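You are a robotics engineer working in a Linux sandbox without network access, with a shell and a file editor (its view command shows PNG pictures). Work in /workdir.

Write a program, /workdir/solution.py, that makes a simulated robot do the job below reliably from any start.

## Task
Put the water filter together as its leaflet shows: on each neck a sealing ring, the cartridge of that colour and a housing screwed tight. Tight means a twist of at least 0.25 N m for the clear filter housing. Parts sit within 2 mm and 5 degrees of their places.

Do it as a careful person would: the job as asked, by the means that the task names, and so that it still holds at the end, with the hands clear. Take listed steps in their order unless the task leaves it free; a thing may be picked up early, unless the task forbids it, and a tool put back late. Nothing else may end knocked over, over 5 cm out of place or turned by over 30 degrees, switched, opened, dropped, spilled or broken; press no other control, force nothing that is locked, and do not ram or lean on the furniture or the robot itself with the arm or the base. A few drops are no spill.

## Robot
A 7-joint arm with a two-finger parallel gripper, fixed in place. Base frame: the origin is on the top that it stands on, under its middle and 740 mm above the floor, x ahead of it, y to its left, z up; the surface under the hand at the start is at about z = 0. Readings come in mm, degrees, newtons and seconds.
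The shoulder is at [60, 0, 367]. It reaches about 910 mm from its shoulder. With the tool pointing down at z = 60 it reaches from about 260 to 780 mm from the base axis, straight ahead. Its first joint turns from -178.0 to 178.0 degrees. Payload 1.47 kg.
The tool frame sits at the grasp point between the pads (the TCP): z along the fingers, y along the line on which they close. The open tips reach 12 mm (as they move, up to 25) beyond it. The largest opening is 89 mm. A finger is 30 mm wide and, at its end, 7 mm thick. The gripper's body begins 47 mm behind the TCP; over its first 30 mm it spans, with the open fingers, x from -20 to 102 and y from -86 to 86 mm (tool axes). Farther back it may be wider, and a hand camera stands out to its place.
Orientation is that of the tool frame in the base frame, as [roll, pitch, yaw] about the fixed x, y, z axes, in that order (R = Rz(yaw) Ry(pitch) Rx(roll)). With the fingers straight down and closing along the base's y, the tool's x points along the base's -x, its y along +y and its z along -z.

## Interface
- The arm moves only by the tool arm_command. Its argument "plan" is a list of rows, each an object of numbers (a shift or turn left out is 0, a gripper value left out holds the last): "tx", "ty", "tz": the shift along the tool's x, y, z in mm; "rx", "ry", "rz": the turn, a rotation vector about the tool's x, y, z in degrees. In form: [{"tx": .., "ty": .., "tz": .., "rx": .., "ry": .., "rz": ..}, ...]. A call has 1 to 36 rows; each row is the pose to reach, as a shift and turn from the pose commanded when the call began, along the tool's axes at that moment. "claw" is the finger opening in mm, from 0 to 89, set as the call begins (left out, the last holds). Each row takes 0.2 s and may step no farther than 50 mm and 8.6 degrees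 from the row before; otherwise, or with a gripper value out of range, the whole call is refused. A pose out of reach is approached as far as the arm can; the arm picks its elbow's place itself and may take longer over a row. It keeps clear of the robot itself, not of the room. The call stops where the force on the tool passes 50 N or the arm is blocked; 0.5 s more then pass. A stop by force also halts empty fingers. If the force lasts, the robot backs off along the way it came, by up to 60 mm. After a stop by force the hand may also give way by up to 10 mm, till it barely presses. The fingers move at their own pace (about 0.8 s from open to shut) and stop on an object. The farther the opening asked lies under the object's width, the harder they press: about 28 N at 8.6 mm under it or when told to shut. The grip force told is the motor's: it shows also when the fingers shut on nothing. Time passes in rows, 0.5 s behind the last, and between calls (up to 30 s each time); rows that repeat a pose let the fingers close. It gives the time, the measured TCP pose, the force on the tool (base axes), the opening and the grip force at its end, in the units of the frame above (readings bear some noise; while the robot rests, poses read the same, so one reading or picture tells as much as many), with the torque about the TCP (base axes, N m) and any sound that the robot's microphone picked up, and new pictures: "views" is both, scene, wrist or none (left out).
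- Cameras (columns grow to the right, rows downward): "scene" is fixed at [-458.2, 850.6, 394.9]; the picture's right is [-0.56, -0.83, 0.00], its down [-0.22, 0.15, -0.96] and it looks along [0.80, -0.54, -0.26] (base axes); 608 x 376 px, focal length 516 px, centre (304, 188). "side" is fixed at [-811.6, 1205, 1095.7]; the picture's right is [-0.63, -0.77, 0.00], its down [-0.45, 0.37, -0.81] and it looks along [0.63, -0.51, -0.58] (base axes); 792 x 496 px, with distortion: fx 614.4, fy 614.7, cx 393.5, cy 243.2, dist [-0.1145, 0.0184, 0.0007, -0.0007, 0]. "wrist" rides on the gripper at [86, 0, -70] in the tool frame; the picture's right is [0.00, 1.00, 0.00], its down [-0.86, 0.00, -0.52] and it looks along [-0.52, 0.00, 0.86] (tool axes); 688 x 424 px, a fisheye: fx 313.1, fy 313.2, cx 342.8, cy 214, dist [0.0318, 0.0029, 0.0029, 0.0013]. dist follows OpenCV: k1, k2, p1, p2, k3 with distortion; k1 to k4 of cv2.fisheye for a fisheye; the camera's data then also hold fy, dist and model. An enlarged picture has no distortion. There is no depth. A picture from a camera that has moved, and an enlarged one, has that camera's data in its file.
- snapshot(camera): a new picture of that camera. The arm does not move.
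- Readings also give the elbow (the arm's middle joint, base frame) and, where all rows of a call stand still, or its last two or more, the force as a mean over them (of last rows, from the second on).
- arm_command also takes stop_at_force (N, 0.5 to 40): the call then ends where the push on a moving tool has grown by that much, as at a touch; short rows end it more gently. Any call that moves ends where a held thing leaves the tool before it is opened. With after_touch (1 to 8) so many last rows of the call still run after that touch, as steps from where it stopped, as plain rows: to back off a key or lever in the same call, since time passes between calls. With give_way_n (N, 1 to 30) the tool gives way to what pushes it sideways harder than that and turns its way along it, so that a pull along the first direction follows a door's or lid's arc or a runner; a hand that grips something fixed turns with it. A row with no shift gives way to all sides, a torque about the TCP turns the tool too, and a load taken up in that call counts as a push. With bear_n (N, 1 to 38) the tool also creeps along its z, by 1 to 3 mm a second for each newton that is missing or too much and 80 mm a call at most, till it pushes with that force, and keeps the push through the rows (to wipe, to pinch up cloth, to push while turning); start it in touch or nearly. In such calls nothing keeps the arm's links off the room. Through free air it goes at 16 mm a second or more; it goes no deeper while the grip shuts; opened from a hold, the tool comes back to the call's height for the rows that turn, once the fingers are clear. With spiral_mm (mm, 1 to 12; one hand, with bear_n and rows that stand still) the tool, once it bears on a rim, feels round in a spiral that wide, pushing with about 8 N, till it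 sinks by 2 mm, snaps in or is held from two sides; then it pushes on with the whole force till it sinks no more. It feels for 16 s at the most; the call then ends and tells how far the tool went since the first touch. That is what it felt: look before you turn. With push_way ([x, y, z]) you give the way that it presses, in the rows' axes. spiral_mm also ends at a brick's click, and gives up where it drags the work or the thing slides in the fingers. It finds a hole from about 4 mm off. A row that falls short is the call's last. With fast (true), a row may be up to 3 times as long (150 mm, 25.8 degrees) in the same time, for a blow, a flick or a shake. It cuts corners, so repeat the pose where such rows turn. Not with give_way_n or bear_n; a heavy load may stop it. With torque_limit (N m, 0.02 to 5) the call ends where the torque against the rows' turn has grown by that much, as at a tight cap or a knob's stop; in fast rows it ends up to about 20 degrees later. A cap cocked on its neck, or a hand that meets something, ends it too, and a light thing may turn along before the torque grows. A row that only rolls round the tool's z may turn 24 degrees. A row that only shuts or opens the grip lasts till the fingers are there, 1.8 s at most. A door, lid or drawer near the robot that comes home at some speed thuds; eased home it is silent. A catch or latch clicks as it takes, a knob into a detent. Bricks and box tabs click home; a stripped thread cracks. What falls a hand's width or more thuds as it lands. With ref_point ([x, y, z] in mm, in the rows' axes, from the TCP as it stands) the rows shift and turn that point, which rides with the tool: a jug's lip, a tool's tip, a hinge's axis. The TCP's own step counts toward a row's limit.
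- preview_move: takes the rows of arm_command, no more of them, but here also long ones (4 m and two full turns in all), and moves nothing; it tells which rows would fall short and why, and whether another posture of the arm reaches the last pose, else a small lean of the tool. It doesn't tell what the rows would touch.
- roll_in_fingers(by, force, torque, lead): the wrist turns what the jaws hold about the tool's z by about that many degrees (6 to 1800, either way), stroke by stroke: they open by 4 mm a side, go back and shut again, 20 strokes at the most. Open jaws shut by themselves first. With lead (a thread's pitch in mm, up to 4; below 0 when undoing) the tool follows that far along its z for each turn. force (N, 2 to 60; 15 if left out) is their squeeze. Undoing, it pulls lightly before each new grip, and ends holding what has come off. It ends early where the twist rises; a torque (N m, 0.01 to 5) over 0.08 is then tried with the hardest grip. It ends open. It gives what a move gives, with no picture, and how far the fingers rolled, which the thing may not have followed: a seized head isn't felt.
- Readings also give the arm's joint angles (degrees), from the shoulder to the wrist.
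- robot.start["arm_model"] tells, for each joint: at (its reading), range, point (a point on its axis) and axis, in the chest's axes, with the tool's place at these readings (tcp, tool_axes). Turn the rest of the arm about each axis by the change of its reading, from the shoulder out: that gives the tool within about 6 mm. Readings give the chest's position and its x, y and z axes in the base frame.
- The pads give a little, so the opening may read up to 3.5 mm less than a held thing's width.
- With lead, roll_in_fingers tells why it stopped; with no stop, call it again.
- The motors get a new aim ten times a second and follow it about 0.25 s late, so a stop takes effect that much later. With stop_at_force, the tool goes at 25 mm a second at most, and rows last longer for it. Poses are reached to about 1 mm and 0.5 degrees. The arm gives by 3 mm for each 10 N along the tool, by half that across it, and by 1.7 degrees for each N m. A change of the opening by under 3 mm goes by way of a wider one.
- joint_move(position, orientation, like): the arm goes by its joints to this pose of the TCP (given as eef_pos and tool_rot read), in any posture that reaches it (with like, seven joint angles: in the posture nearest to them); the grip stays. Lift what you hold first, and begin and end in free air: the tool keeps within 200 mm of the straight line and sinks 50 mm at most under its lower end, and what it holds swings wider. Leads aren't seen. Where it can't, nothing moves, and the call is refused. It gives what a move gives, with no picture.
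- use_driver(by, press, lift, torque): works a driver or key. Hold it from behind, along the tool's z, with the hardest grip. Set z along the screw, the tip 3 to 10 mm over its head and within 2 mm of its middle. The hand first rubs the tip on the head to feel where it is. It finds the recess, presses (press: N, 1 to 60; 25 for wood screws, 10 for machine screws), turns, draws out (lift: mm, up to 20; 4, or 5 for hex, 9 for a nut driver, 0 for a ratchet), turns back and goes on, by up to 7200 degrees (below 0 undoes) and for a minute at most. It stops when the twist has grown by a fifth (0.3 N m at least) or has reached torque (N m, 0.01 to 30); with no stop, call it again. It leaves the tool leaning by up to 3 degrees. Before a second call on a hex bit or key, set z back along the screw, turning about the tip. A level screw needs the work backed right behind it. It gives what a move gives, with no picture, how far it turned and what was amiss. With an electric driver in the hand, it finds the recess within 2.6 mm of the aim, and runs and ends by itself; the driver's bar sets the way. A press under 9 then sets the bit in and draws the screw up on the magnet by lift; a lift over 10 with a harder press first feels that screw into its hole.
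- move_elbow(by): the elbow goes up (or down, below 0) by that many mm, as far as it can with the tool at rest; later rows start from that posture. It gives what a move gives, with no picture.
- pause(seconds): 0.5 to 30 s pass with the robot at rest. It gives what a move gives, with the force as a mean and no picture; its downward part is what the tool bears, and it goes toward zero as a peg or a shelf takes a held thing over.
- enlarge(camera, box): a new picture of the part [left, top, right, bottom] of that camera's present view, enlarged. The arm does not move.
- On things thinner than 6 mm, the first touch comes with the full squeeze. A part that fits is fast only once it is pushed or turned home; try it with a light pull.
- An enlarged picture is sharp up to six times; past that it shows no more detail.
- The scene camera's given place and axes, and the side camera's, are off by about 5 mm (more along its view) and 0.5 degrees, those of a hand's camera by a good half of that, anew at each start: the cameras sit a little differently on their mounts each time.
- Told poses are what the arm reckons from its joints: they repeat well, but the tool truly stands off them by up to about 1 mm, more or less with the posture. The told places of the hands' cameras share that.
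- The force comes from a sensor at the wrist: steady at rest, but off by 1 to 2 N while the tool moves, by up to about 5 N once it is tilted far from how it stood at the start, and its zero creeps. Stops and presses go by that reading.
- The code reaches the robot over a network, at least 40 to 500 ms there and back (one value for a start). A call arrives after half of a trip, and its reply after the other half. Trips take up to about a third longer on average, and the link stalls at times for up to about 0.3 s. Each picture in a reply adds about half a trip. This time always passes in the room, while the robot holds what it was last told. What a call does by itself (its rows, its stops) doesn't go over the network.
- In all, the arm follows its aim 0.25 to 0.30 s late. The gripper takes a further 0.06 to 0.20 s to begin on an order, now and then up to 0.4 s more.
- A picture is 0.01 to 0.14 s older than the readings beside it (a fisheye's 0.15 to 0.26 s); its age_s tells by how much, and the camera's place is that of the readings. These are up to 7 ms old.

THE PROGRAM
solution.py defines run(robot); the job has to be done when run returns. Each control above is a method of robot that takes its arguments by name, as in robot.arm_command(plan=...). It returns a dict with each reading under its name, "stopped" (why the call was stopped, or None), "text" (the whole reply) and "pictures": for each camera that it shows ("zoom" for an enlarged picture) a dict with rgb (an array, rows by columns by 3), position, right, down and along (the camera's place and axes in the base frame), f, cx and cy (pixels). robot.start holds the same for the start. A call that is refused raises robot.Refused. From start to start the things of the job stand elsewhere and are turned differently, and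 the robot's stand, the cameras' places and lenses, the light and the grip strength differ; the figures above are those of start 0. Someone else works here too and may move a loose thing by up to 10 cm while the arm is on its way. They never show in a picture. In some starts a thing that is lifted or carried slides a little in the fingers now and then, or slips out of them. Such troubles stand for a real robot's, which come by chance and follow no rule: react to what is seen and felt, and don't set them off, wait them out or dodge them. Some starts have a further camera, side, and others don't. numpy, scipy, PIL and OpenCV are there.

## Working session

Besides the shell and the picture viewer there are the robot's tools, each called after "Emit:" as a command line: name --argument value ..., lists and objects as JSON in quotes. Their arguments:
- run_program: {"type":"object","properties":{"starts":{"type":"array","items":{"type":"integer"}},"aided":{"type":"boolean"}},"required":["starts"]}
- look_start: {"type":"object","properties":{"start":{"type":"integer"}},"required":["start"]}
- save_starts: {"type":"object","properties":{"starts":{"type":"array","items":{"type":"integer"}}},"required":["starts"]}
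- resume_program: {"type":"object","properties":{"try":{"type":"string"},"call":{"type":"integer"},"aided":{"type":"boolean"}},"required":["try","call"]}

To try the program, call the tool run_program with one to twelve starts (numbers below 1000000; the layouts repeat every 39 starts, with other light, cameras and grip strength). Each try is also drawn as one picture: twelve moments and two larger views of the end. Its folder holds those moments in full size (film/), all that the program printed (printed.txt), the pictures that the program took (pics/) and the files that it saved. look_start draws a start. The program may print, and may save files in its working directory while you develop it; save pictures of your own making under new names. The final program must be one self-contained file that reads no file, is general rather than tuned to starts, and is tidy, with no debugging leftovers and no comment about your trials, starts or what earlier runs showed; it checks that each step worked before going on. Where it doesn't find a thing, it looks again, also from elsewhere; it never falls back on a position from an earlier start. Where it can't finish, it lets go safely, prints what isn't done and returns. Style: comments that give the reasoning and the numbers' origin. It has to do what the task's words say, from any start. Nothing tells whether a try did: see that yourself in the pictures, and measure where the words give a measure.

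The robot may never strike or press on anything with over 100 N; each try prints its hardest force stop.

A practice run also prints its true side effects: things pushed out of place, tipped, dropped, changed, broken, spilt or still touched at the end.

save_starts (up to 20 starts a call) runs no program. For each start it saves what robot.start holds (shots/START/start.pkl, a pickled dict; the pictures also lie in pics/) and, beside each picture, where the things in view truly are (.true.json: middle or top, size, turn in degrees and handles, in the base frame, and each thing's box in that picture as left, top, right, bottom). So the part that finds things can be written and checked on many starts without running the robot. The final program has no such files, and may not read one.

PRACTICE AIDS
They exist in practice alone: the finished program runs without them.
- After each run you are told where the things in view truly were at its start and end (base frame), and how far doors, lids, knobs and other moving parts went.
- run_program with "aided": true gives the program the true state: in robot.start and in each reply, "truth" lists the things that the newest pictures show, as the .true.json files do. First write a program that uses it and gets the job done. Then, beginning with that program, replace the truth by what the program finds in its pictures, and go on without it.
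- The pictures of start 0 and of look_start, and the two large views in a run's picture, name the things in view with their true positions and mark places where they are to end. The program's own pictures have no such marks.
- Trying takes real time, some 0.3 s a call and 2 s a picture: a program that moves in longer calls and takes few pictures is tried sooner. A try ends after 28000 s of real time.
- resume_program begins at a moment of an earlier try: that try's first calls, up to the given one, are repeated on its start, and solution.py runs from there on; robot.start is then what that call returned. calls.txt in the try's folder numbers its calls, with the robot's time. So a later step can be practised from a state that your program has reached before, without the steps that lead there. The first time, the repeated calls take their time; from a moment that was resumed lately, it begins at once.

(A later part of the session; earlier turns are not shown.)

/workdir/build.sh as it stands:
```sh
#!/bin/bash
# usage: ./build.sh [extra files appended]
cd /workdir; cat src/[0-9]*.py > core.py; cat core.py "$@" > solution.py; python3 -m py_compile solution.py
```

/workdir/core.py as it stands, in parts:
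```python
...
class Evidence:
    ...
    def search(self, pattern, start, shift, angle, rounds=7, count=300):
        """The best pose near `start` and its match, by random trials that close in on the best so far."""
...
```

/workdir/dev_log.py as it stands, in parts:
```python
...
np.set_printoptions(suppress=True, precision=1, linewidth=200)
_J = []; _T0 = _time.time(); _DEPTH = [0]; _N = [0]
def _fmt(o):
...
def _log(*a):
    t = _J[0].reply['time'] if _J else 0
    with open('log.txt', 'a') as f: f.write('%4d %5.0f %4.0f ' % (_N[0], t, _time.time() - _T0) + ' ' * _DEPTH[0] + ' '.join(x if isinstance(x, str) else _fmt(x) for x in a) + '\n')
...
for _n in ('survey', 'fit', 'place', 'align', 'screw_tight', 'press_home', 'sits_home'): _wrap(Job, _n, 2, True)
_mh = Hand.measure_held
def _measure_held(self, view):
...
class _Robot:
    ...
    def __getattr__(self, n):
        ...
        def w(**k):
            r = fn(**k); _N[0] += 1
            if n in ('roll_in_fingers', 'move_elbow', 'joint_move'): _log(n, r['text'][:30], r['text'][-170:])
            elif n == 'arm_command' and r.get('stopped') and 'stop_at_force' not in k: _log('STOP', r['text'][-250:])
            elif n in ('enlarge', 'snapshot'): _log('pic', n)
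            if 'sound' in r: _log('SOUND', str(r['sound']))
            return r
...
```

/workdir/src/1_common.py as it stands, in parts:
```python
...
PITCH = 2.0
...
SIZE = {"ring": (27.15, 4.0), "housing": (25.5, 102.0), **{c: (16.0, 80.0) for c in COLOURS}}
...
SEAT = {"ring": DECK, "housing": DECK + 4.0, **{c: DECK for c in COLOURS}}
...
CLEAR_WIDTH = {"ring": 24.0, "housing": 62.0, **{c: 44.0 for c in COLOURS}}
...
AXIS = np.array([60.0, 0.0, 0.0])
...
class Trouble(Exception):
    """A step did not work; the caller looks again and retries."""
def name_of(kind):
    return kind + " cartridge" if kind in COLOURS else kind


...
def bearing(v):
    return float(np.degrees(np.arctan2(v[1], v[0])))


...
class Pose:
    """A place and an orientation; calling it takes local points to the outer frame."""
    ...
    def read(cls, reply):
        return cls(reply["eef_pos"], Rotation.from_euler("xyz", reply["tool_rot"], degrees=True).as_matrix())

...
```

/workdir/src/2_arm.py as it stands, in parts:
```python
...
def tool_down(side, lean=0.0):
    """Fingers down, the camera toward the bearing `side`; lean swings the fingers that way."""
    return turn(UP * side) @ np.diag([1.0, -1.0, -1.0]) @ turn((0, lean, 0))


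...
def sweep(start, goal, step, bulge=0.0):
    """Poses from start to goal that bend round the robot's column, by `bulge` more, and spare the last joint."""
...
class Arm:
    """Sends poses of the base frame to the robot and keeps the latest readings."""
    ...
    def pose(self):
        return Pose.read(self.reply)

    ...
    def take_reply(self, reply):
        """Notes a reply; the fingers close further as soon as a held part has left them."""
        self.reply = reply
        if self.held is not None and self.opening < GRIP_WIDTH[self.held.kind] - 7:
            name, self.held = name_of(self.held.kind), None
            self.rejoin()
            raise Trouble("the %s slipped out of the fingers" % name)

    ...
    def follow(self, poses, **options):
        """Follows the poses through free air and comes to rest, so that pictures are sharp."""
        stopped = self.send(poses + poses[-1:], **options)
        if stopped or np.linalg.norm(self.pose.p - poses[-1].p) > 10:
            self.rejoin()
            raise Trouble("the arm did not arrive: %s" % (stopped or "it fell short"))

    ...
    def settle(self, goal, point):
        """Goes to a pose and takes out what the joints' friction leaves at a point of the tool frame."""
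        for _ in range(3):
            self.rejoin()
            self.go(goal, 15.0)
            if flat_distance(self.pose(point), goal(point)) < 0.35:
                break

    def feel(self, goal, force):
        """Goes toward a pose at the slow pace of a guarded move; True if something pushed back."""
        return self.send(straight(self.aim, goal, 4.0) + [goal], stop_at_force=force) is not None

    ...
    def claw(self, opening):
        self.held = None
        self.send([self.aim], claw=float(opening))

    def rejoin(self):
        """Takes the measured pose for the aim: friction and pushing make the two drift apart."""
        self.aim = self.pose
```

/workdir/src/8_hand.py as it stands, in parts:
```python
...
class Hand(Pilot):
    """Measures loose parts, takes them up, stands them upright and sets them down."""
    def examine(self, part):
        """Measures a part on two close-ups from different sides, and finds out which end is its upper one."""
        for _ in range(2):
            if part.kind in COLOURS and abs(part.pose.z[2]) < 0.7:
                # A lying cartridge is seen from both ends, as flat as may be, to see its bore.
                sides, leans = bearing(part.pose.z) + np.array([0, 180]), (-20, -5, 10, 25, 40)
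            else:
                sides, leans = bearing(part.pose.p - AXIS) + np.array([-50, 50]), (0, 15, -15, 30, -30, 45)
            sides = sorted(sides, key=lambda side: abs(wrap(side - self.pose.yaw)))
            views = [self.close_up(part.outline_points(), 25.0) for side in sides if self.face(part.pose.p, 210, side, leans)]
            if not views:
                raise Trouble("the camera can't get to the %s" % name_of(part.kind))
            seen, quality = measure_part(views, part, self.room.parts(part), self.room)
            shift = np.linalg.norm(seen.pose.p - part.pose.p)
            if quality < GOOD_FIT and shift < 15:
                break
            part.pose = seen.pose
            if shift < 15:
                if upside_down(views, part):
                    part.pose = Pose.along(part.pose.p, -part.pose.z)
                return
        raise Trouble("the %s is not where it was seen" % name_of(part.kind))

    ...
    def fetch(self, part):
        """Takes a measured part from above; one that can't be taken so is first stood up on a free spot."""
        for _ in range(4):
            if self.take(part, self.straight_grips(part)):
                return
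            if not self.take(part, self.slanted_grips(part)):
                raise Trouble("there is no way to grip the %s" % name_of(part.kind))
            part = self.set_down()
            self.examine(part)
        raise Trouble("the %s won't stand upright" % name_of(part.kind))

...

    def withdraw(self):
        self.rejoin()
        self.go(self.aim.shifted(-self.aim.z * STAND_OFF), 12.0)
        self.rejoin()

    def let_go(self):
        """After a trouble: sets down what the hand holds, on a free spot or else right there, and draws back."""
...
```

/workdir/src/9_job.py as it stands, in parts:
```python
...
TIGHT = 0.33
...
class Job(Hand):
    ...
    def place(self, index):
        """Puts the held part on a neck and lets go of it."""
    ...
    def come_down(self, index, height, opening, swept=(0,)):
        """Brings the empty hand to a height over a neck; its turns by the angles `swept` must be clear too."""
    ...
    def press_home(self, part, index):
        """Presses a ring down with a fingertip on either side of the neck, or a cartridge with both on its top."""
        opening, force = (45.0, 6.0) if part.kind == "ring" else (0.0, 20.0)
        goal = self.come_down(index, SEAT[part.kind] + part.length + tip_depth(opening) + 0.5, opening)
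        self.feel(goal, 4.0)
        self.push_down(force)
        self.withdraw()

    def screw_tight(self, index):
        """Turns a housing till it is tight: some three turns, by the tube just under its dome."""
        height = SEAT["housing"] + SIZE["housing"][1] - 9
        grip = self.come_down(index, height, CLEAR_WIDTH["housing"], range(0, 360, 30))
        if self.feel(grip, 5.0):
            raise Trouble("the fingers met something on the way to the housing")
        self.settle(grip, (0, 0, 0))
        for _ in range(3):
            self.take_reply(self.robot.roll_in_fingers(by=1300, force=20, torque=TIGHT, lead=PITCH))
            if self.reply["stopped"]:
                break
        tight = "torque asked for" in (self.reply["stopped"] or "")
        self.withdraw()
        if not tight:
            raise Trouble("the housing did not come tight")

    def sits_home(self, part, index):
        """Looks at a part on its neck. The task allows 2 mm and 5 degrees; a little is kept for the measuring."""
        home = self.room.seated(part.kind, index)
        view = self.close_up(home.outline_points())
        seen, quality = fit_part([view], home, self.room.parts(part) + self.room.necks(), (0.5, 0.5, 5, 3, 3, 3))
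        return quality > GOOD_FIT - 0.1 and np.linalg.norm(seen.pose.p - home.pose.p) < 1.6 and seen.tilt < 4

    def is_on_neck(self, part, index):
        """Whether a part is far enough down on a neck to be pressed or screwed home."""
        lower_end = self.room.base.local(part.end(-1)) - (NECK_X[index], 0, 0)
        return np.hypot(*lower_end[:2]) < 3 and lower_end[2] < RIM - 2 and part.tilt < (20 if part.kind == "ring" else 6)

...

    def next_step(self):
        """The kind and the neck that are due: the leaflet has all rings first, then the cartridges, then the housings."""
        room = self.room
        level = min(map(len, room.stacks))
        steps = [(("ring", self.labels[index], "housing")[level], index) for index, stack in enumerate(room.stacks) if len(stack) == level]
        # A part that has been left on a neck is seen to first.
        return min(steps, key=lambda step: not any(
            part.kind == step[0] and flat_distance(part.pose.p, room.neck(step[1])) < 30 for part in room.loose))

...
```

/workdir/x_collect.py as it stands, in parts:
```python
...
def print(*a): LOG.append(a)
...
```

```bash
cd /workdir
grep -v "pic " runs/016_start0/log.txt | cut -c1-230 | sed -n '1,62p'; echo ...;  grep -v "pic " runs/016_start0/log.txt | cut -c1-250 | awk '/>fit \(housing/{f=1} f' | head -50
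```

```text
   0     0    0 >survey ()
   3     6    4  travel  -> P[140.3 655.7 314.6]/y83.0/l20 | P[140.8 655.4 314.2]/y83.2/l20 w88.8 F [ 0.   0.3 -0.2] J [85. 24. -2. 94.  2. 42. -1.] None
   6     9   10  travel  -> P[386.7 660.7 314.6]/y63.7/l20 | P[386.  659.4 316. ]/y63.6/l20 w88.8 F [ 0.  -0.2 -0.4] J [68. 40. -6. 68.  5. 52. -2.] None
   9    13   14  travel  -> P[351.8 413.9 314.6]/y54.8/l20 | P[351.  414.6 314.7]/y54.8/l20 w88.8 F [ 0.   0.  -0.2] J [ 68.  -4. -13. 131.  -2.  34.   2.] None
  12    16   19  travel  -> P[165.7 406.9 314.6]/y75.4/l20 | P[165.6 407.1 314.6]/y75.4/l20 w88.8 F [-0.1 -0.1 -0.2] J [ 80. -21.  -5. 147.  -3.  34.   2.] None
  15    19   23  travel  -> P[274.8 227.6 314.9]/y46.7/l5 | P[274.8 227.5 314.6]/y46.5/l5 w88.8 F [-0.1 -0.2 -0.2] J [ 61. -36. -13. 152.  -9.  59.   8.] None
  18    22   27  travel  -> P[369.  150.2 314.6]/y25.9/l20 | P[369.  151.  314.5]/y26.0/l20 w88.8 F [ 0.2  0.  -0.2] J [ 45. -42. -19. 159. -20.  42.  15.] None
  21    25   32  travel  -> P[417.8 -57.7 314.9]/y-9.2/l5 | P[418.5 -58.4 314.8]/y-9.1/l5 w88.8 F [-0.1  0.  -0.1] J [ 29. -29. -35. 143. -20.  58.  16.] None
  23    25   35  move_elbow time: 26.8
eef_pos: [418.3, -5 1, -55.0, 649.0]
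out of reach, approached as far as the arm can: row 1
chest position: [-0.1, -0.1, 367.0]
chest axes: [[1.0, 0.0, 0.0], [0.0, 1.0, 0.0], [0.0, 0.0, 1.0]]
  23    27   35  travel  -> None | P[418.3 -58.1 314.6]/y-9.1/l5 w88.8 F [ 0.2  0.3 -0.3] J [ 21. -27. -28. 143. -15.  57.  12.] None
  23    27   37  find_leaflet  -> P[457.8 269.1   0. ]/y-88.9/l0
  23    27   37  find_napkin  -> ([235.9 825.6   0. ], 131.40)
  23    27   37  find_base  -> P[220.4 331.3   0. ]/y-89.8/l0
  25    36   44  travel  -> P[225.8 330.3 179.3]/y169.2/l0 | P[225.5 330.8 178.2]/y169.0/l0 w88.8 F [-0.3 -0.2  0. ] J [  82.   -4.  -19.  149.   -2.   35. -104.] None
  28    40   50  travel  -> P[218.1 326.4 179.3]/y64.2/l0 | P[218.2 326.4 179.1]/y64.4/l0 w88.8 F [ 0.1 -0.2 -0.3] J [ 74.  -5. -10. 150.  -2.  35.   1.] None
  31    46   56  travel  -> P[216.3 334.9 179.3]/y-40.8/l0 | P[216.7 334.4 179.3]/y-40.9/l0 w88.8 F [-0.4 -0.3 -0.1] J [ 66.  -4.  -1. 149.   0.  35. 105.] None
  32    46   59  fit_mount  -> (P[ 0.6 -1.6  0.5]/y0.0/l0, P[219.2 330.2   0. ]/y-90.0/l0, 0.99)
  32    46   59  read_labels  -> (white, black, orange)
  32    46   60  find_parts  -> ((ring@[373.9 531.3  21.4]/[-2. -1. 57.], 0.87), (ring@[279.1 531.3  21.5]/[ 2. -2. 57.], 0.85), (ring@[184.  530.9  22. ]/[-1. -3. 57.], 0.85))
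  32    46   62  find_parts  -> ((housing@[330.  618.9  59.8]/[ 0. -0. 57.], 0.77), (housing@[ 99.8 533.8  53.5]/[ 1. -1. 57.], 0.75), (housing@[376.8 317.5  59.5]/[-1.  0. 57.], 0.75))
  32    46   64  find_parts  -> ((white@[384.1 110.7  57.6]/[ 0. -1. 57.], 0.86))
  32    46   64  find_parts  -> ((black@[264.1  62.1  54.9]/[ 1.  3. 57.], 0.85))
  32    46   65  find_parts  -> ((orange@[246.3 -78.7  38.8]/[ 0.  1. 57.], 0.88))
  32    46   65 >fit (ring, 0)
  32    46   65  >examine (ring@[184.  530.9  22. ]/[-1. -3. 57.])
  34    57   74   travel  -> P[177.8 527.  146.7]/y31.8/l0 | P[178.5 527.5 147.6]/y31.8/l0 w88.8 F [ 0.  -0.3 -0.2] J [ 68.  28.  10. 112.  -7.  41.  51.] None
  37    62   80   travel  -> P[187.9 524.6 146.7]/y121.8/l0 | P[187.8 524.4 146.3]/y122.1/l0 w88.8 F [-0.5 -0.3  0.1] J [ 51.  31.  27. 111. -20.  43. -32.] None
  38    62   82   measure_part (ring@[184.4 530.2  21.9]/[-0.  0. 57.], 1.00)
  38    62   83  >take (ring@[184.4 530.2  21.9]/[-0.  0. 57.])
  39    64   84   claw (24.00) -> None | P[187.7 524.4 146.4]/y122.1/l0 w23.6 F [-0.1 -0.4  0. ] J [ 51.  31.  27. 111. -20.  43. -32.] None
  41    70   89   travel  -> P[184.4 508.9  95. ]/y-0.0/l0 | P[184.  509.1  94.7]/y-0.1/l0 w23.6 F [-0.1 -0.7 -0.1] J [ 72.  32.   4. 116.  -4.  32.  79.] None
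  42    70   91   fit_part  -> (ring@[184.4 530.2  22. ]/[ 0.  0. 57.], 1.00)
  44    75   95   feel (P[184.4 508.9  44.1]/y-0.0/l0) -> False | P[184.8 509.2  44.9]/y-0.1/l0 w24.0 F [-0.1  0.   0.7] J [ 73.  39.   3. 114.  -4.  27.  79.] None
  45    76   99   claw (0.00) -> None | P[184.2 508.4  45. ]/y-0.2/l0 w10.8 F [ 0.3 -0.4  0.5] J [ 73.  39.   3. 115.  -5.  27.  80.] None
  45    76   99  take  -> True
  45    76   99  >place (0)
  47    84  112   travel  -> P[219.4 436.5 101. ]/y-180.0/l0 | P[219.4 435.9 101.4]/y179.7/l0 w10.8 F [ 0.  -0.5 -0.2] J [ 28.  31.  41. 128. -36.  34. -84.] None
  47    84  112   >align (0, 76.00)
  48    84  115    fit_part  -> (ring@[219.2 415.1  79.1]/[ 1.  1. 57.], 1.00)
  48    84  115    held ring@[  0.  -21.3  23. ]/[  0.  -0. -57.] => ring@[ -0.  -20.7  22.4]/[ -1.   0. -57.]
  48    84  115    fit_base  -> (P[219.3 330.4   0. ]/y-90.0/l0, 1.00)
  50    87  120   feel (P[219.  436.   85.6]/y179.7/l1) -> False | P[218.8 436.4  85.8]/y179.7/l1 w10.8 F [ 0.  -0.3 -0.1] J [ 30.  32.  38. 128. -40.  31. -81.] None
  53    91  126   settle (P[219.  436.   85.6]/y179.7/l1) -> None | P[218.7 436.4  85.9]/y-179.9/l1 w10.8 F [ 0.  -0.4  0. ] J [ 31.  32.  37. 128. -40.  32. -81.] None
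  54    92  129   feel (P[219.  436.   76.6]/y179.7/l1) -> True | P[219.2 435.8  81.1]/y-179.9/l1 w10.8 F [ 0.1 -0.1  0.5] J [ 31.  33.  37. 127. -41.  31. -80.] stopped in row 3: the force on the tool changed by as much as was as
  54    92  129   >release ()
  55    94  132    claw (24.00) -> None | P[218.5 436.4  80.9]/y-179.9/l1 w24.0 F [ 0.1 -0.3  0.1] J [ 31.  33.  37. 127. -41.  31. -80.] None
  56    96  133   release  -> ring@[219.7 415.1  58.7]/[-0.  0. 57.]
  56    96  133  place  -> ring@[219.7 415.1  58.7]/[-0.  0. 57.]
  56    96  133  >sits_home (ring@[219.7 415.1  58.7]/[-0.  0. 57.], 0)
  57    96  136   fit_part  -> (ring@[219.2 415.6  41.8]/[-1.  0. 57.], 0.91)
  57    96  136  sits_home  -> True
  57    96  136 >fit (ring, 1)
  57    96  136  >examine (ring@[279.1 531.3  21.5]/[ 2. -2. 57.])
  58    96  138   move_elbow time: 97.3
eef_pos: [217.9, 43 1, 109.8, 621.1]
out of reach, approached as far as the arm can: row 1
chest position: [-0.1, -0.1, 367.0]
chest axes: [[1.0, 0.0, 0.0], [0.0, 1.0, 0.0], [0.0, 0.0, 1.0]]
...
 270   441  612 >fit (housing, 0)
 270   441  612  >examine (housing@[100.1 533.3  53.8]/[ 1. -1. 57.])
 271   441  613   move_elbow time: 443.4
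eef_pos: [219.8, 2 0, -52.1, 657.2]
out of reach, approached as far as the arm can: row 1
chest position: [-0.1, -0.1, 367.0]
chest axes: [[1.0, 0.0, 0.0], [0.0, 1.0, 0.0], [0.0, 0.0, 1.0]]
 273   447  616   travel  -> P[104.8 527.7 178.5]/y130.7/l0 | P[104.7 527.8 178.5]/y130.7/l0 w43.6 F [ 0.  -0.3 -0.5] J [114.  26. -30. 113.  18.  46. -58.] None
 276   451  620   travel  -> P[ 94.5 528.5 178.5]/y40.7/l0 | P[ 94.6 528.3 179.3]/y40.5/l0 w43.6 F [-0.1 -0.3 -0.6] J [128.  31. -46. 112.  29.  49.  26.] None
 277   451  622   measure_part (housing@[100.  533.3  50.7]/[ 0.  0. 57.], 0.97)
 277   451  622  >take (housing@[100.  533.3  50.7]/[ 0.  0. 57.])
 278   453  623   claw (62.00) -> None | P[ 94.7 528.3 179.2]/y40.5/l0 w61.6 F [ 0.  -0.3 -0.4] J [128.  31. -46. 112.  29.  49.  26.] None
 279   453  624   move_elbow time: 454.8
eef_pos: [94.7, 52 9, 163.2, 614.2]
out of reach, approached as far as the arm can: row 1
chest position: [-0.1, -0.1, 367.0]
chest axes: [[1.0, 0.0, 0.0], [0.0, 1.0, 0.0], [0.0, 0.0, 1.0]]
 281   457  626   travel  -> P[100.1 533.4 137.6]/y40.7/l0 | P[100.5 533.4 137.8]/y40.5/l0 w61.6 F [ 0.  -0.3 -0.5] J [108.  30. -24. 113.  18.  41.  33.] None
 282   457  628   fit_part  -> (housing@[ 99.7 533.1  50.7]/[ 0.  0. 57.], 0.96)
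 284   462  630   feel (P[ 99.8 533.1  87.7]/y40.7/l0) -> False | P[ 99.5 533.2  87.7]/y41.0/l0 w61.6 F [ 0.1 -0.2 -0.5] J [105.  36. -20. 112.  21.  35.  30.] None
 285   464  633   claw (0.00) -> None | P[ 99.4 533.2  87.9]/y41.0/l0 w48.4 F [ 0.   0.  -0.1] J [105.  36. -20. 112.  21.  35.  30.] None
 285   464  633  take  -> True
 285   464  633  >place (0)
 287   471  645   travel  -> P[219.4 415.4 222.2]/y-180.0/l0 | P[219.6 416.7 221.7]/y-179.5/l0 w48.4 F [ 0.2 -0.3 -1.3] J [  82.    4.  -13.  131.    1.   45. -112.] None
 287   471  645   >align (0, 134.00)
 288   471  647    fit_part  -> (housing@[220.4 417.2 184.5]/[ 0. -0. 57.], 0.98)
 288   471  647    held housing@[ 0.2  0.  37.2]/[ -0.  -0. -57.] => housing@[-0.8  0.4 37.2]/[ -0.   0. -57.]
 288   471  647    fit_base  -> (P[219.5 330.3   0. ]/y-90.0/l0, 0.99)
 290   478  655   feel (P[218.7 414.9 149.2]/y-179.5/l0) -> False | P[218.6 414.2 149.1]/y-179.5/l0 w48.4 F [ 0.2 -0.4 -1. ] J [  80.   13.  -11.  134.    4.   33. -115.] None
 293   481  659   settle (P[218.7 414.9 149.2]/y-179.5/l0) -> None | P[218.6 414.8 149. ]/y-179.5/l0 w48.4 F [ 0.1 -0.2 -1.2] J [  80.   13.  -10.  134.    5.   34. -115.] None
 294   483  662   feel (P[218.7 414.9 132.2]/y-179.5/l0) -> True | P[218.9 415.  137.9]/y-179.5/l0 w48.4 F [ 0.1 -0.3 -0.1] J [  79.   15.  -10.  134.    5.   32. -115.] stopped in row 5: the force on the tool changed by as much as was asked; the com
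 294   483  662   >release ()
 295   485  665    claw (62.00) -> None | P[218.9 415.1 137.8]/y-179.5/l0 w61.6 F [ 0.2 -0.6 -0.5] J [  79.   15.  -10.  134.    5.   32. -115.] None
 296   487  667   release  -> housing@[219.6 415.3 100.7]/[ 0.  0. 57.]
 296   487  667  place  -> housing@[219.6 415.3 100.7]/[ 0.  0. 57.]
 296   487  667  >screw_tight (0)
 297   488  668   claw (62.00) -> None | P[219.1 414.9 187.9]/y-179.5/l0 w61.6 F [ 0.1 -0.2 -0.3] J [  79.    8.  -10.  133.    2.   40. -113.] None
 299   493  674   feel (P[219.5 415.3 137. ]/y-179.5/l0) -> False | P[219.2 414.8 136.3]/y-179.5/l0 w61.6 F [ 0.  -0.2 -0.4] J [  78.   15.   -8.  134.    4.   31. -114.] None
 302   496  677   settle (P[219.5 415.3 137. ]/y-179.5/l0) -> None | P[219.5 415.1 136.7]/y-179.5/l0 w61.6 F [ 0.1 -0.3 -0.5] J [  78.   15.   -8.  134.    4.   31. -114.] None
 303   496  771   roll_in_fingers time: 558.1
eef_pos: [219.0, 4 , 175.5]
elbow: [-81.9, 183.0, 553.9]
chest position: [-0.1, -0.1, 367.0]
chest axes: [[1.0, 0.0, 0.0], [0.0, 1.0, 0.0], [0.0, 0.0, 1.0]]
fingers rolled: 840.0
strokes: 9
 304   558  809   roll_in_fingers time: 580.8
eef_pos: [218.9, 4  position: [-0.1, -0.1, 367.0]
chest axes: [[1.0, 0.0, 0.0], [0.0, 1.0, 0.0], [0.0, 0.0, 1.0]]
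fingers rolled: 0.0
```

```bash
cd /workdir && grep -v "pic " runs/016_start0/log.txt | cut -c1-250 | awk '/>screw_tight/{f=1} f' | sed -n '5,40p'; grep -B22 -A3 "sits_home  -> False" runs/016_start0/log.txt | grep -v "pic "| cut -c1-220; grep -E "fit_base|held |push_down|feel.*True|sits_home  ->" -A0 runs/016_start0/log.txt | cut -c1-150 | grep -v '^--'
```

```text
 303   496  771   roll_in_fingers time: 558.1
eef_pos: [219.0, 4 , 175.5]
elbow: [-81.9, 183.0, 553.9]
chest position: [-0.1, -0.1, 367.0]
chest axes: [[1.0, 0.0, 0.0], [0.0, 1.0, 0.0], [0.0, 0.0, 1.0]]
fingers rolled: 840.0
strokes: 9
 304   558  809   roll_in_fingers time: 580.8
eef_pos: [218.9, 4  position: [-0.1, -0.1, 367.0]
chest axes: [[1.0, 0.0, 0.0], [0.0, 1.0, 0.0], [0.0, 0.0, 1.0]]
fingers rolled: 0.0
strokes: 3
stopped: the arm has no room for the strokes
 305   582  812  !screw_tight Trouble('the arm did not arrive: it fell short')
 305   582  812 !fit Trouble('the arm did not arrive: it fell short')
 305   582  812 >let_go ()
 306   583  815 >survey ()
 307   583  818  move_elbow time: 583.9
eef_pos: [218.9, 4 0]
out of reach, approached as far as the arm can: row 1
chest position: [-0.1, -0.1, 367.0]
chest axes: [[1.0, 0.0, -0.0001], [0.0, 1.0, -0.0001], [0.0001, 0.0001, 1.0]]
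 307   584  827  travel  -> None | P[218.9 414.6 133.9]/y-147.4/l1 w48.8 F [ 1.3  0.2 -7.1] J [140.  47. -73. 129.  60.  53. 176.] None
 308   584  854  move_elbow time: 594.1
eef_pos: [218.9, 4 1]
out of reach, approached as far as the arm can: row 1
chest position: [-0.1, -0.1, 367.0]
chest axes: [[1.0, 0.0, -0.0001], [0.0, 1.0, -0.0001], [0.0001, 0.0001, 1.0]]
 308   594  863  travel  -> None | P[218.9 414.6 133.9]/y-147.4/l1 w48.8 F [ 0.6 -0.3 -6.6] J [140.  47. -73. 129.  60.  53. 175.] None
 309   594  896  move_elbow time: 604.6
eef_pos: [218.9, 4 0, 555.1]
out of reach, approached as far as the arm can: row 1
chest position: [-0.1, -0.1, 367.0]
chest axes: [[1.0, 0.0, 0.0], [0.0, 1.0, -0.0001], [0.0, 0.0001, 1.0]]
 309   605  904  travel  -> None | P[218.9 414.6 134. ]/y-147.4/l0 w48.8 F [ 0.7  0.3 -6.1] J [140.  47. -73. 129.  60.  53. 175.] None
 310   605  931  move_elbow time: 613.6
  67   109  155   fit_part  -> (ring@[279.4 530.2  22.1]/[ 0.  0. 57.], 1.00)
  69   114  160   feel (P[279.4 508.9  44.2]/y-0.0/l0) -> False | P[279.2 509.7  44.8]/y-0.3/l0 w24.0 F [-0.7 -1.2  1.9] J [ 67.  43.  -0. 106.  -0.  31.  67.] None
  70   116  164   claw (0.00) -> None | P[280.1 508.9  45. ]/y-0.4/l0 w11.2 F [ 0.2 -0.3 -0.2] J [ 67.  43.  -0. 106.  -0.  31.  67.] None
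  70   116  164  take  -> True
  70   116  164  >place (1)
  72   123  178   travel  -> P[218.5 351.6 100.8]/y-180.0/l0 | P[218.  352.4 101.4]/y179.7/l0 w11.2 F [ 0.1 -0.2 -0.4] J [ 21.  18.  41. 145. -29.  24. -93.] None
  72   123  178   >align (1, 76.00)
  73   123  180    fit_part  -> (ring@[218.2 331.6  78.4]/[-1.  1. 57.], 0.95)
  73   123  180    held ring@[ -0.9 -21.3  22.8]/[  0.   0. -57.] => ring@[ -0.4 -20.8  23.1]/[  1.   1. -57.]
  73   123  180    fit_base  -> (P[219.4 330.4   0. ]/y-90.0/l0, 0.93)
  75   127  186   feel (P[219.6 351.   86.3]/y179.7/l1) -> False | P[219.5 350.7  86.6]/y179.7/l1 w11.2 F [ 0.1 -0.5  0. ] J [ 22.  21.  38. 145. -32.  22. -92.] None
  78   130  192   settle (P[219.6 351.   86.3]/y179.7/l1) -> None | P[220.1 351.4  85.8]/y179.7/l1 w11.2 F [ 0.2 -0.7 -0.3] J [ 22.  21.  37. 144. -32.  22. -91.] None
  79   132  195   feel (P[219.6 351.   77.3]/y179.7/l1) -> True | P[220.1 351.5  81.4]/y179.7/l1 w11.2 F [0.  0.  0.2] J [ 23.  22.  36. 144. -34.  21. -90.] stopped in row 3: the force on the tool changed by as much as 
  79   132  195   >release ()
  80   133  197    claw (24.00) -> None | P[220.  351.4  81.3]/y179.7/l1 w24.0 F [ 0.  -0.2 -0.1] J [ 23.  22.  36. 144. -34.  21. -90.] None
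  81   135  199   release  -> ring@[220.  330.9  58.2]/[-0.  0. 57.]
  81   135  199  place  -> ring@[220.  330.9  58.2]/[-0.  0. 57.]
  81   135  199  >sits_home (ring@[220.  330.9  58.2]/[-0.  0. 57.], 1)
  82   135  200   fit_part  -> (ring@[219.5 330.4  44.9]/[ 3.  1. 57.], 0.41)
  82   135  200  sits_home  -> False
  82   135  200 !fit Trouble('the ring does not sit home')
  82   135  200 >let_go ()
  83   137  202 >survey ()
  48    84  115    held ring@[  0.  -21.3  23. ]/[  0.  -0. -57.] => ring@[ -0.  -20.7  22.4]/[ -1.   0. -57.]
  48    84  115    fit_base  -> (P[219.3 330.4   0. ]/y-90.0/l0, 1.00)
  54    92  129   feel (P[219.  436.   76.6]/y179.7/l1) -> True | P[219.2 435.8  81.1]/y-179.9/l1 w10.8 F [ 0.1 -0.1  0.5] J [ 31.  33.  37. 127. -41.
  57    96  136  sits_home  -> True
  73   123  180    held ring@[ -0.9 -21.3  22.8]/[  0.   0. -57.] => ring@[ -0.4 -20.8  23.1]/[  1.   1. -57.]
  73   123  180    fit_base  -> (P[219.4 330.4   0. ]/y-90.0/l0, 0.93)
  79   132  195   feel (P[219.6 351.   77.3]/y179.7/l1) -> True | P[220.1 351.5  81.4]/y179.7/l1 w11.2 F [0.  0.  0.2] J [ 23.  22.  36. 144. -34.  21
  82   135  200  sits_home  -> False
 118   193  280   feel (P[219.4 330.4  67.9]/y109.1/l0) -> True | P[219.9 329.9  80.7]/y109.1/l0 w44.8 F [ 0.  -0.4 -0.5] J [ 40.  16.  20. 149. -19. 
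 119   196  286   push_down (6.00) -> None | P[220.  330.4  66.9]/y109.1/l0 w44.8 F [-0.6 -1.7  5.8] J [ 42.  19.  18. 149. -22.  14. -28.] None
 121   198  291  sits_home  -> True
 137   224  333    held ring@[  0.2 -21.3  22.9]/[  1.  -0. -57.] => ring@[ -0.5 -20.7  22.9]/[  0.   1. -57.]
 137   224  333    fit_base  -> (P[219.3 330.7   0. ]/y-89.9/l0, 0.96)
 143   233  348   feel (P[219.  266.1  77.2]/y-180.0/l1) -> True | P[219.4 266.   81.1]/y-179.9/l1 w10.8 F [ 0.1 -0.7  0.3] J [  13.   12.   38.  160.
 146   236  354  sits_home  -> True
 164   267  395    held white@[ 0.1  0.  31.7]/[  0.   0. -57.] => white@[-0.7  0.3 32.2]/[ -1.  -0. -57.]
 164   267  395    fit_base  -> (P[219.2 330.1   0. ]/y-90.0/l0, 1.00)
 170   277  405   feel (P[218.  414.9 112.2]/y179.9/l1) -> True | P[217.9 415.1 115.8]/y179.9/l1 w31.2 F [-0.2 -0.7  0.6] J [  2.  45.  67. 130. -61. 
 171   279  410   push_down (15.00) -> None | P[218.1 415.6 115.7]/y179.9/l1 w31.2 F [ 0.3 -5.  15. ] J [  2.  45.  67. 129. -61.  49. -69.] None
 174   283  416  sits_home  -> True
 192   312  448   held black@[ 4.2  0.  24.6]/[-15.   0. -55.] => black@[ 3.6 -0.3 24.2]/[-16.  -0. -55.]
 194   316  454   feel (P[364.4 175.   61.1]/y-59.8/l16) -> True | P[364.  175.1  77.1]/y-59.8/l16 w32.0 F [-0.1 -0.3  0.3] J [ 61.  19. -33. 147.  59
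 212   342  484    held black@[-0.1  0.  30.7]/[ -0.   0. -57.] => black@[-1.9  0.4 31.1]/[ -1.   0. -57.]
 212   342  484    fit_base  -> (P[219.3 330.2   0. ]/y-90.0/l0, 0.99)
 218   353  499   push_down (15.00) -> None | P[218.1 330.5 110.3]/y179.6/l1 w32.0 F [ 0.2 -5.8 13.9] J [  91.   10.  -25.  150.    9.   21. -122.] No
 221   357  504  sits_home  -> True
 240   391  538   held orange@[ 3.3  0.  24.7]/[-15.   0. -55.] => orange@[ 3.4  0.2 24.7]/[-14.   0. -56.]
 242   395  543   feel (P[ 381.9 -144.4   60.8]/y-119.8/l14) -> True | P[ 382.1 -144.3   65.2]/y-119.7/l14 w32.0 F [ 0.  -0.2  0.4] J [ 110.  -22. -14
 260   425  583    held orange@[ 0.4  0.  31.9]/[ -0.   0. -57.] => orange@[-0.6  0.4 32.3]/[  0.   0. -57.]
 260   425  583    fit_base  -> (P[219.2 330.4   0. ]/y-90.0/l0, 0.99)
 267   437  603   push_down (15.00) -> None | P[219.2 245.8 111.5]/y179.9/l1 w32.0 F [-4.3 -7.  22.5] J [137. -16. -90. 162. -42.  25. -93.] None
 270   441  612  sits_home  -> True
 288   471  647    held housing@[ 0.2  0.  37.2]/[ -0.  -0. -57.] => housing@[-0.8  0.4 37.2]/[ -0.   0. -57.]
 288   471  647    fit_base  -> (P[219.5 330.3   0. ]/y-90.0/l0, 0.99)
 294   483  662   feel (P[218.7 414.9 132.2]/y-179.5/l0) -> True | P[218.9 415.  137.9]/y-179.5/l0 w48.4 F [ 0.1 -0.3 -0.1] J [  79.   15.  -10.  134.
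```

View /workdir/runs/016_start0/film.png

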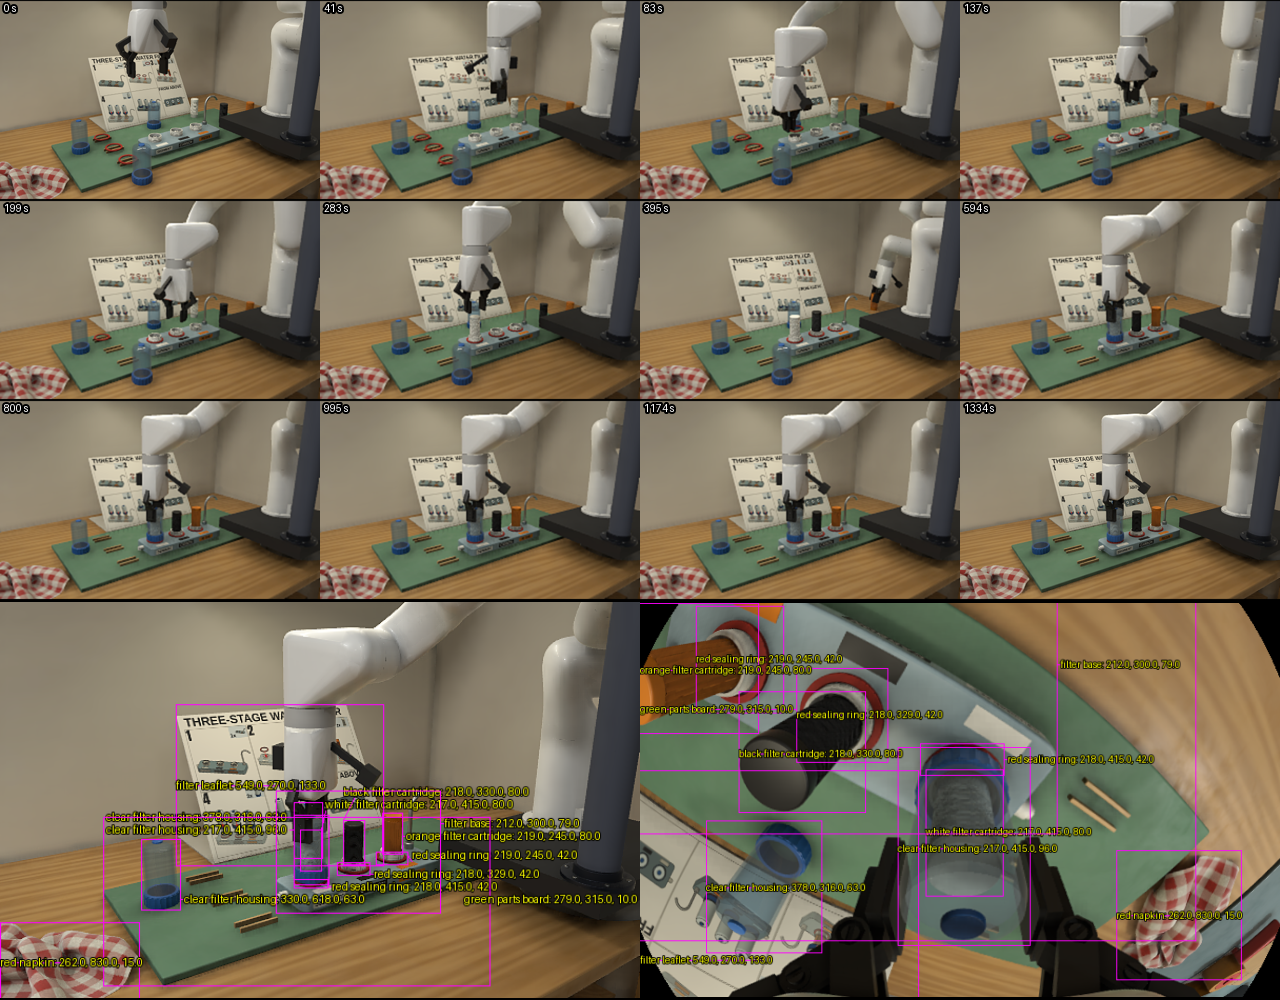

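```bash
cd /workdir && cat > x_roll.py <<'EOF'


def run(robot):
    np.set_printoptions(suppress=True, precision=0, linewidth=200)
    arm = Arm.__new__(Arm); arm.robot = robot; arm.reply = robot.start; arm.aim = Pose.read(robot.start); arm.held = None
    def show(tag): print(tag, 't%.0f' % arm.reply['time'], arm.pose.p, 'yaw%.0f' % arm.pose.yaw, arm.joints, arm.reply.get('fingers rolled'), arm.reply.get('strokes'), arm.reply.get('stopped'), arm.opening)
    show('start')
    for by in (60, 120, 240):
        arm.take_reply(robot.roll_in_fingers(by=by, force=20, torque=.33, lead=2)); arm.rejoin(); show(by)
    arm.claw(62)
    arm.follow(sweep(arm.aim, Pose(arm.aim.p, tool_down(bearing(arm.aim.p - AXIS))), 30)); show('twist 0')
    for by in (120, 900):
        arm.take_reply(robot.roll_in_fingers(by=by, force=20, torque=.33, lead=2)); arm.rejoin(); show(by)
EOF
./build.sh x_roll.py
```

```text
(no output)
```

Emit:
resume_program --try "016_start0" --call 302

```text
start 0: the program ran to its end; ended at 593 s after 7 calls; force stops 0; side effects: none; picture: runs/017_start0/film.png
truly, at the start (base frame, mm): red sealing ring middle [184.0, 530.0, 22.0], turned 90.0 degrees; white filter cartridge middle [384.0, 108.0, 52.0], turned 119.0 degrees; red sealing ring middle [279.0, 530.0, 22.0], turned 90.0 degrees; black filter cartridge middle [264.0, 60.0, 52.0], turned -94.0 degrees; red sealing ring middle [374.0, 530.0, 22.0], turned 90.0 degrees; orange filter cartridge middle [247.0, -81.0, 40.0], turned 91.0 degrees; clear filter housing middle [99.0, 533.0, 51.0], turned 123.0 degrees; clear filter housing middle [330.0, 618.0, 63.0], turned 112.0 degrees; clear filter housing middle [378.0, 316.0, 63.0], turned -161.0 degrees; filter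 base middle [213.0, 300.0, 79.0], turned -90.0 degrees; green parts board middle [279.0, 315.0, 10.0], turned -90.0 degrees
truly, at the end (base frame, mm): red sealing ring middle [219.0, 415.0, 42.0], turned -90.0 degrees; white filter cartridge middle [219.0, 415.0, 80.0], turned -34.0 degrees; red sealing ring middle [219.0, 329.0, 42.0], turned -90.0 degrees; black filter cartridge middle [219.0, 331.0, 80.0], turned 24.0 degrees; red sealing ring middle [220.0, 246.0, 42.0], turned -89.0 degrees; orange filter cartridge middle [219.0, 246.0, 80.0], turned -116.0 degrees; clear filter housing middle [219.0, 415.0, 95.0], turned -104.0 degrees; clear filter housing middle [330.0, 618.0, 63.0], turned 112.0 degrees; clear filter housing middle [378.0, 316.0, 63.0], turned -161.0 degrees; filter base middle [213.0, 301.0, 79.0], turned -90.0 degrees; green parts board middle [279.0, 315.0, 10.0], turned -90.0 degrees; filter leaflet middle [549.0, 270.0, 133.0], turned -89.0 degrees; red napkin middle [262.0, 830.0, 15.0], its own corners [[311.0, 868.0, 1.0], [365.0, 816.0, 1.0], [214.0, 731.0, 6.0], [180.0, 932.0, 1.0]], 35% lying open
start t496 [220. 415. 137.] yaw-180 [  78.   15.   -8.  134.    4.   31. -114.] None None None 61.6
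60 t503 [219. 415. 136.] yaw120 [ 70.  15.  -1. 134.   0.  31. -51.] 60.0 1 None 71.6
120 t511 [220. 415. 136.] yaw0 [ 72.  15.  -3. 134.   2.  31.  68.] 120.0 2 None 72.8
240 t530 [219. 415. 135.] yaw-60 [ 80.  15. -10. 134.   5.  31. 125.] 240.0 3 None 72.8
twist 0 t536 [219. 414. 135.] yaw69 [ 57.  15.  11. 135.  -6.  30.   4.] None None None 61.6
120 t545 [219. 415. 134.] yaw-51 [ 69.  15.   0. 134.  -0.  30. 120.] 120.0 2 None 72.8
900 t593 [219. 415. 131.] yaw-12 [ 57.  16.  12. 134.  -7.  30.  87.] 536.0 5 the twist at the wrist rose to the torque asked for 72.8
```

```bash
cd /workdir && python3 - <<'EOF'
p='src/9_job.py'; s=open(p).read()
a=s.index('    def screw_tight('); b=s.index('    def sits_home(')
s=s[:a]+'''    def screw_tight(self, index):
        """Turns a housing till it is tight: some three turns, by the tube just under its dome."""
        grip = self.come_down(index, SEAT["housing"] + SIZE["housing"][1] - 9, CLEAR_WIDTH["housing"], range(0, 360, 30))
        if self.feel(grip, 5.0):
            raise Trouble("the fingers met something on the way to the housing")
        # The hand is wound back before each 240 degrees, which keeps the last joint well within its range.
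        wound_back = tool_down(bearing(grip.p - AXIS) + 120)
        for _ in range(8):
            start = Pose(np.r_[grip.p[:2], self.pose.p[2]], wound_back)
            self.rejoin()
            self.follow(sweep(self.aim, start, 30.0))
            self.settle(start, (0, 0, 0))
            self.take_reply(self.robot.roll_in_fingers(by=240, force=20, torque=TIGHT, lead=PITCH))
            if self.reply["stopped"]:
                break
        stopped = self.reply["stopped"] or "it keeps turning"
        self.withdraw()
        if "torque asked for" not in stopped:
            raise Trouble("the housing did not come tight: " + stopped)

'''+s[b:]
a=s.index('        self.examine(part)\n        if not self.is_on_neck'); b=s.index('    def next_step(')
s=s[:a]+'''        for _ in range(2):
            self.examine(part)
            if not self.is_on_neck(part, index):
                self.fetch(part)
                part = self.place(index)
            elif kind != "housing":
                self.press_home(part, index)
            if kind == "housing":
                self.screw_tight(index)
            if self.sits_home(part, index):
                room.loose.remove(part)
                room.stacks[index].append(kind)
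                return
        raise Trouble("the %s does not sit home" % name_of(kind))

'''+s[b:]
open(p,'w').write(s)
p='src/8_hand.py'; s=open(p).read()
s=s.replace('''    def withdraw(self):
        self.rejoin()
''','''    def withdraw(self):
        """Draws the hand back along its fingers, which must not be shut on anything."""
        self.rejoin()
        if self.reply["grasp_force"] > 2 and self.opening > 3:
            self.claw(min(89.0, self.opening + 14))
''')
open(p,'w').write(s)
s=open('dev_log.py').read()
s=s.replace("_log(n, r['text'][:30], r['text'][-170:])","_log(n, np.array(r['eef_pos']), np.array(r['joint angles']).round(), np.array(r['torque']) * 100, r.get('fingers rolled'), r.get('strokes'), r.get('stopped'))")
s=s.replace("_log('STOP', r['text'][-250:])","_log('STOP', r['stopped'])")
s=s.replace("elif n in ('enlarge', 'snapshot'): _log('pic', n)","elif n in ('enlarge', 'snapshot'): _log('pic', n)\n            if n == 'arm_command' and _V[0]: _log('   at', np.array(r['eef_pos']))")
s=s.replace("_J = []; ","_J = []; _V = [0]; ")
s=s.replace("_mh = Hand.measure_held","""_st = Arm.settle
def _settle(self, *a):
    _V[0] = 1
    try: _st(self, *a)
    finally: _V[0] = 0
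Arm.settle = _settle
_mh = Hand.measure_held""")
open('dev_log.py','w').write(s)
EOF
./build.sh dev_log.py; cat > res.py <<'EOF'
"""summary of runs: python3 res.py 018 [...]"""
import sys,glob,re
for n in sys.argv[1:]:
    for d in sorted(glob.glob('runs/%s*'%n)):
        try: L=open(d+'/log.txt').read().splitlines()
        except OSError: print(d,'no log'); continue
        print(d,L[-1][:15],'OK' if L[-1].count('housing')==3 else 'FAIL '+L[-1][15:], 'set_downs',sum('>set_down' in l for l in L),'press',sum('>press_home' in l for l in L),'surveys',sum('>survey' in l for l in L))
        last=None
        for l in L:
            m=re.search(r'!(\w+) (.*)',l)
            if m and m.group(2)!=last: print('    ',l[:15],m.group(0)[:150])
            last=m.group(2) if m else None
            if 'SOUND' in l or 'STOP' in l or 'Traceback' in l: print('    ',l[:170])
EOF
```

```text
(no output)
```

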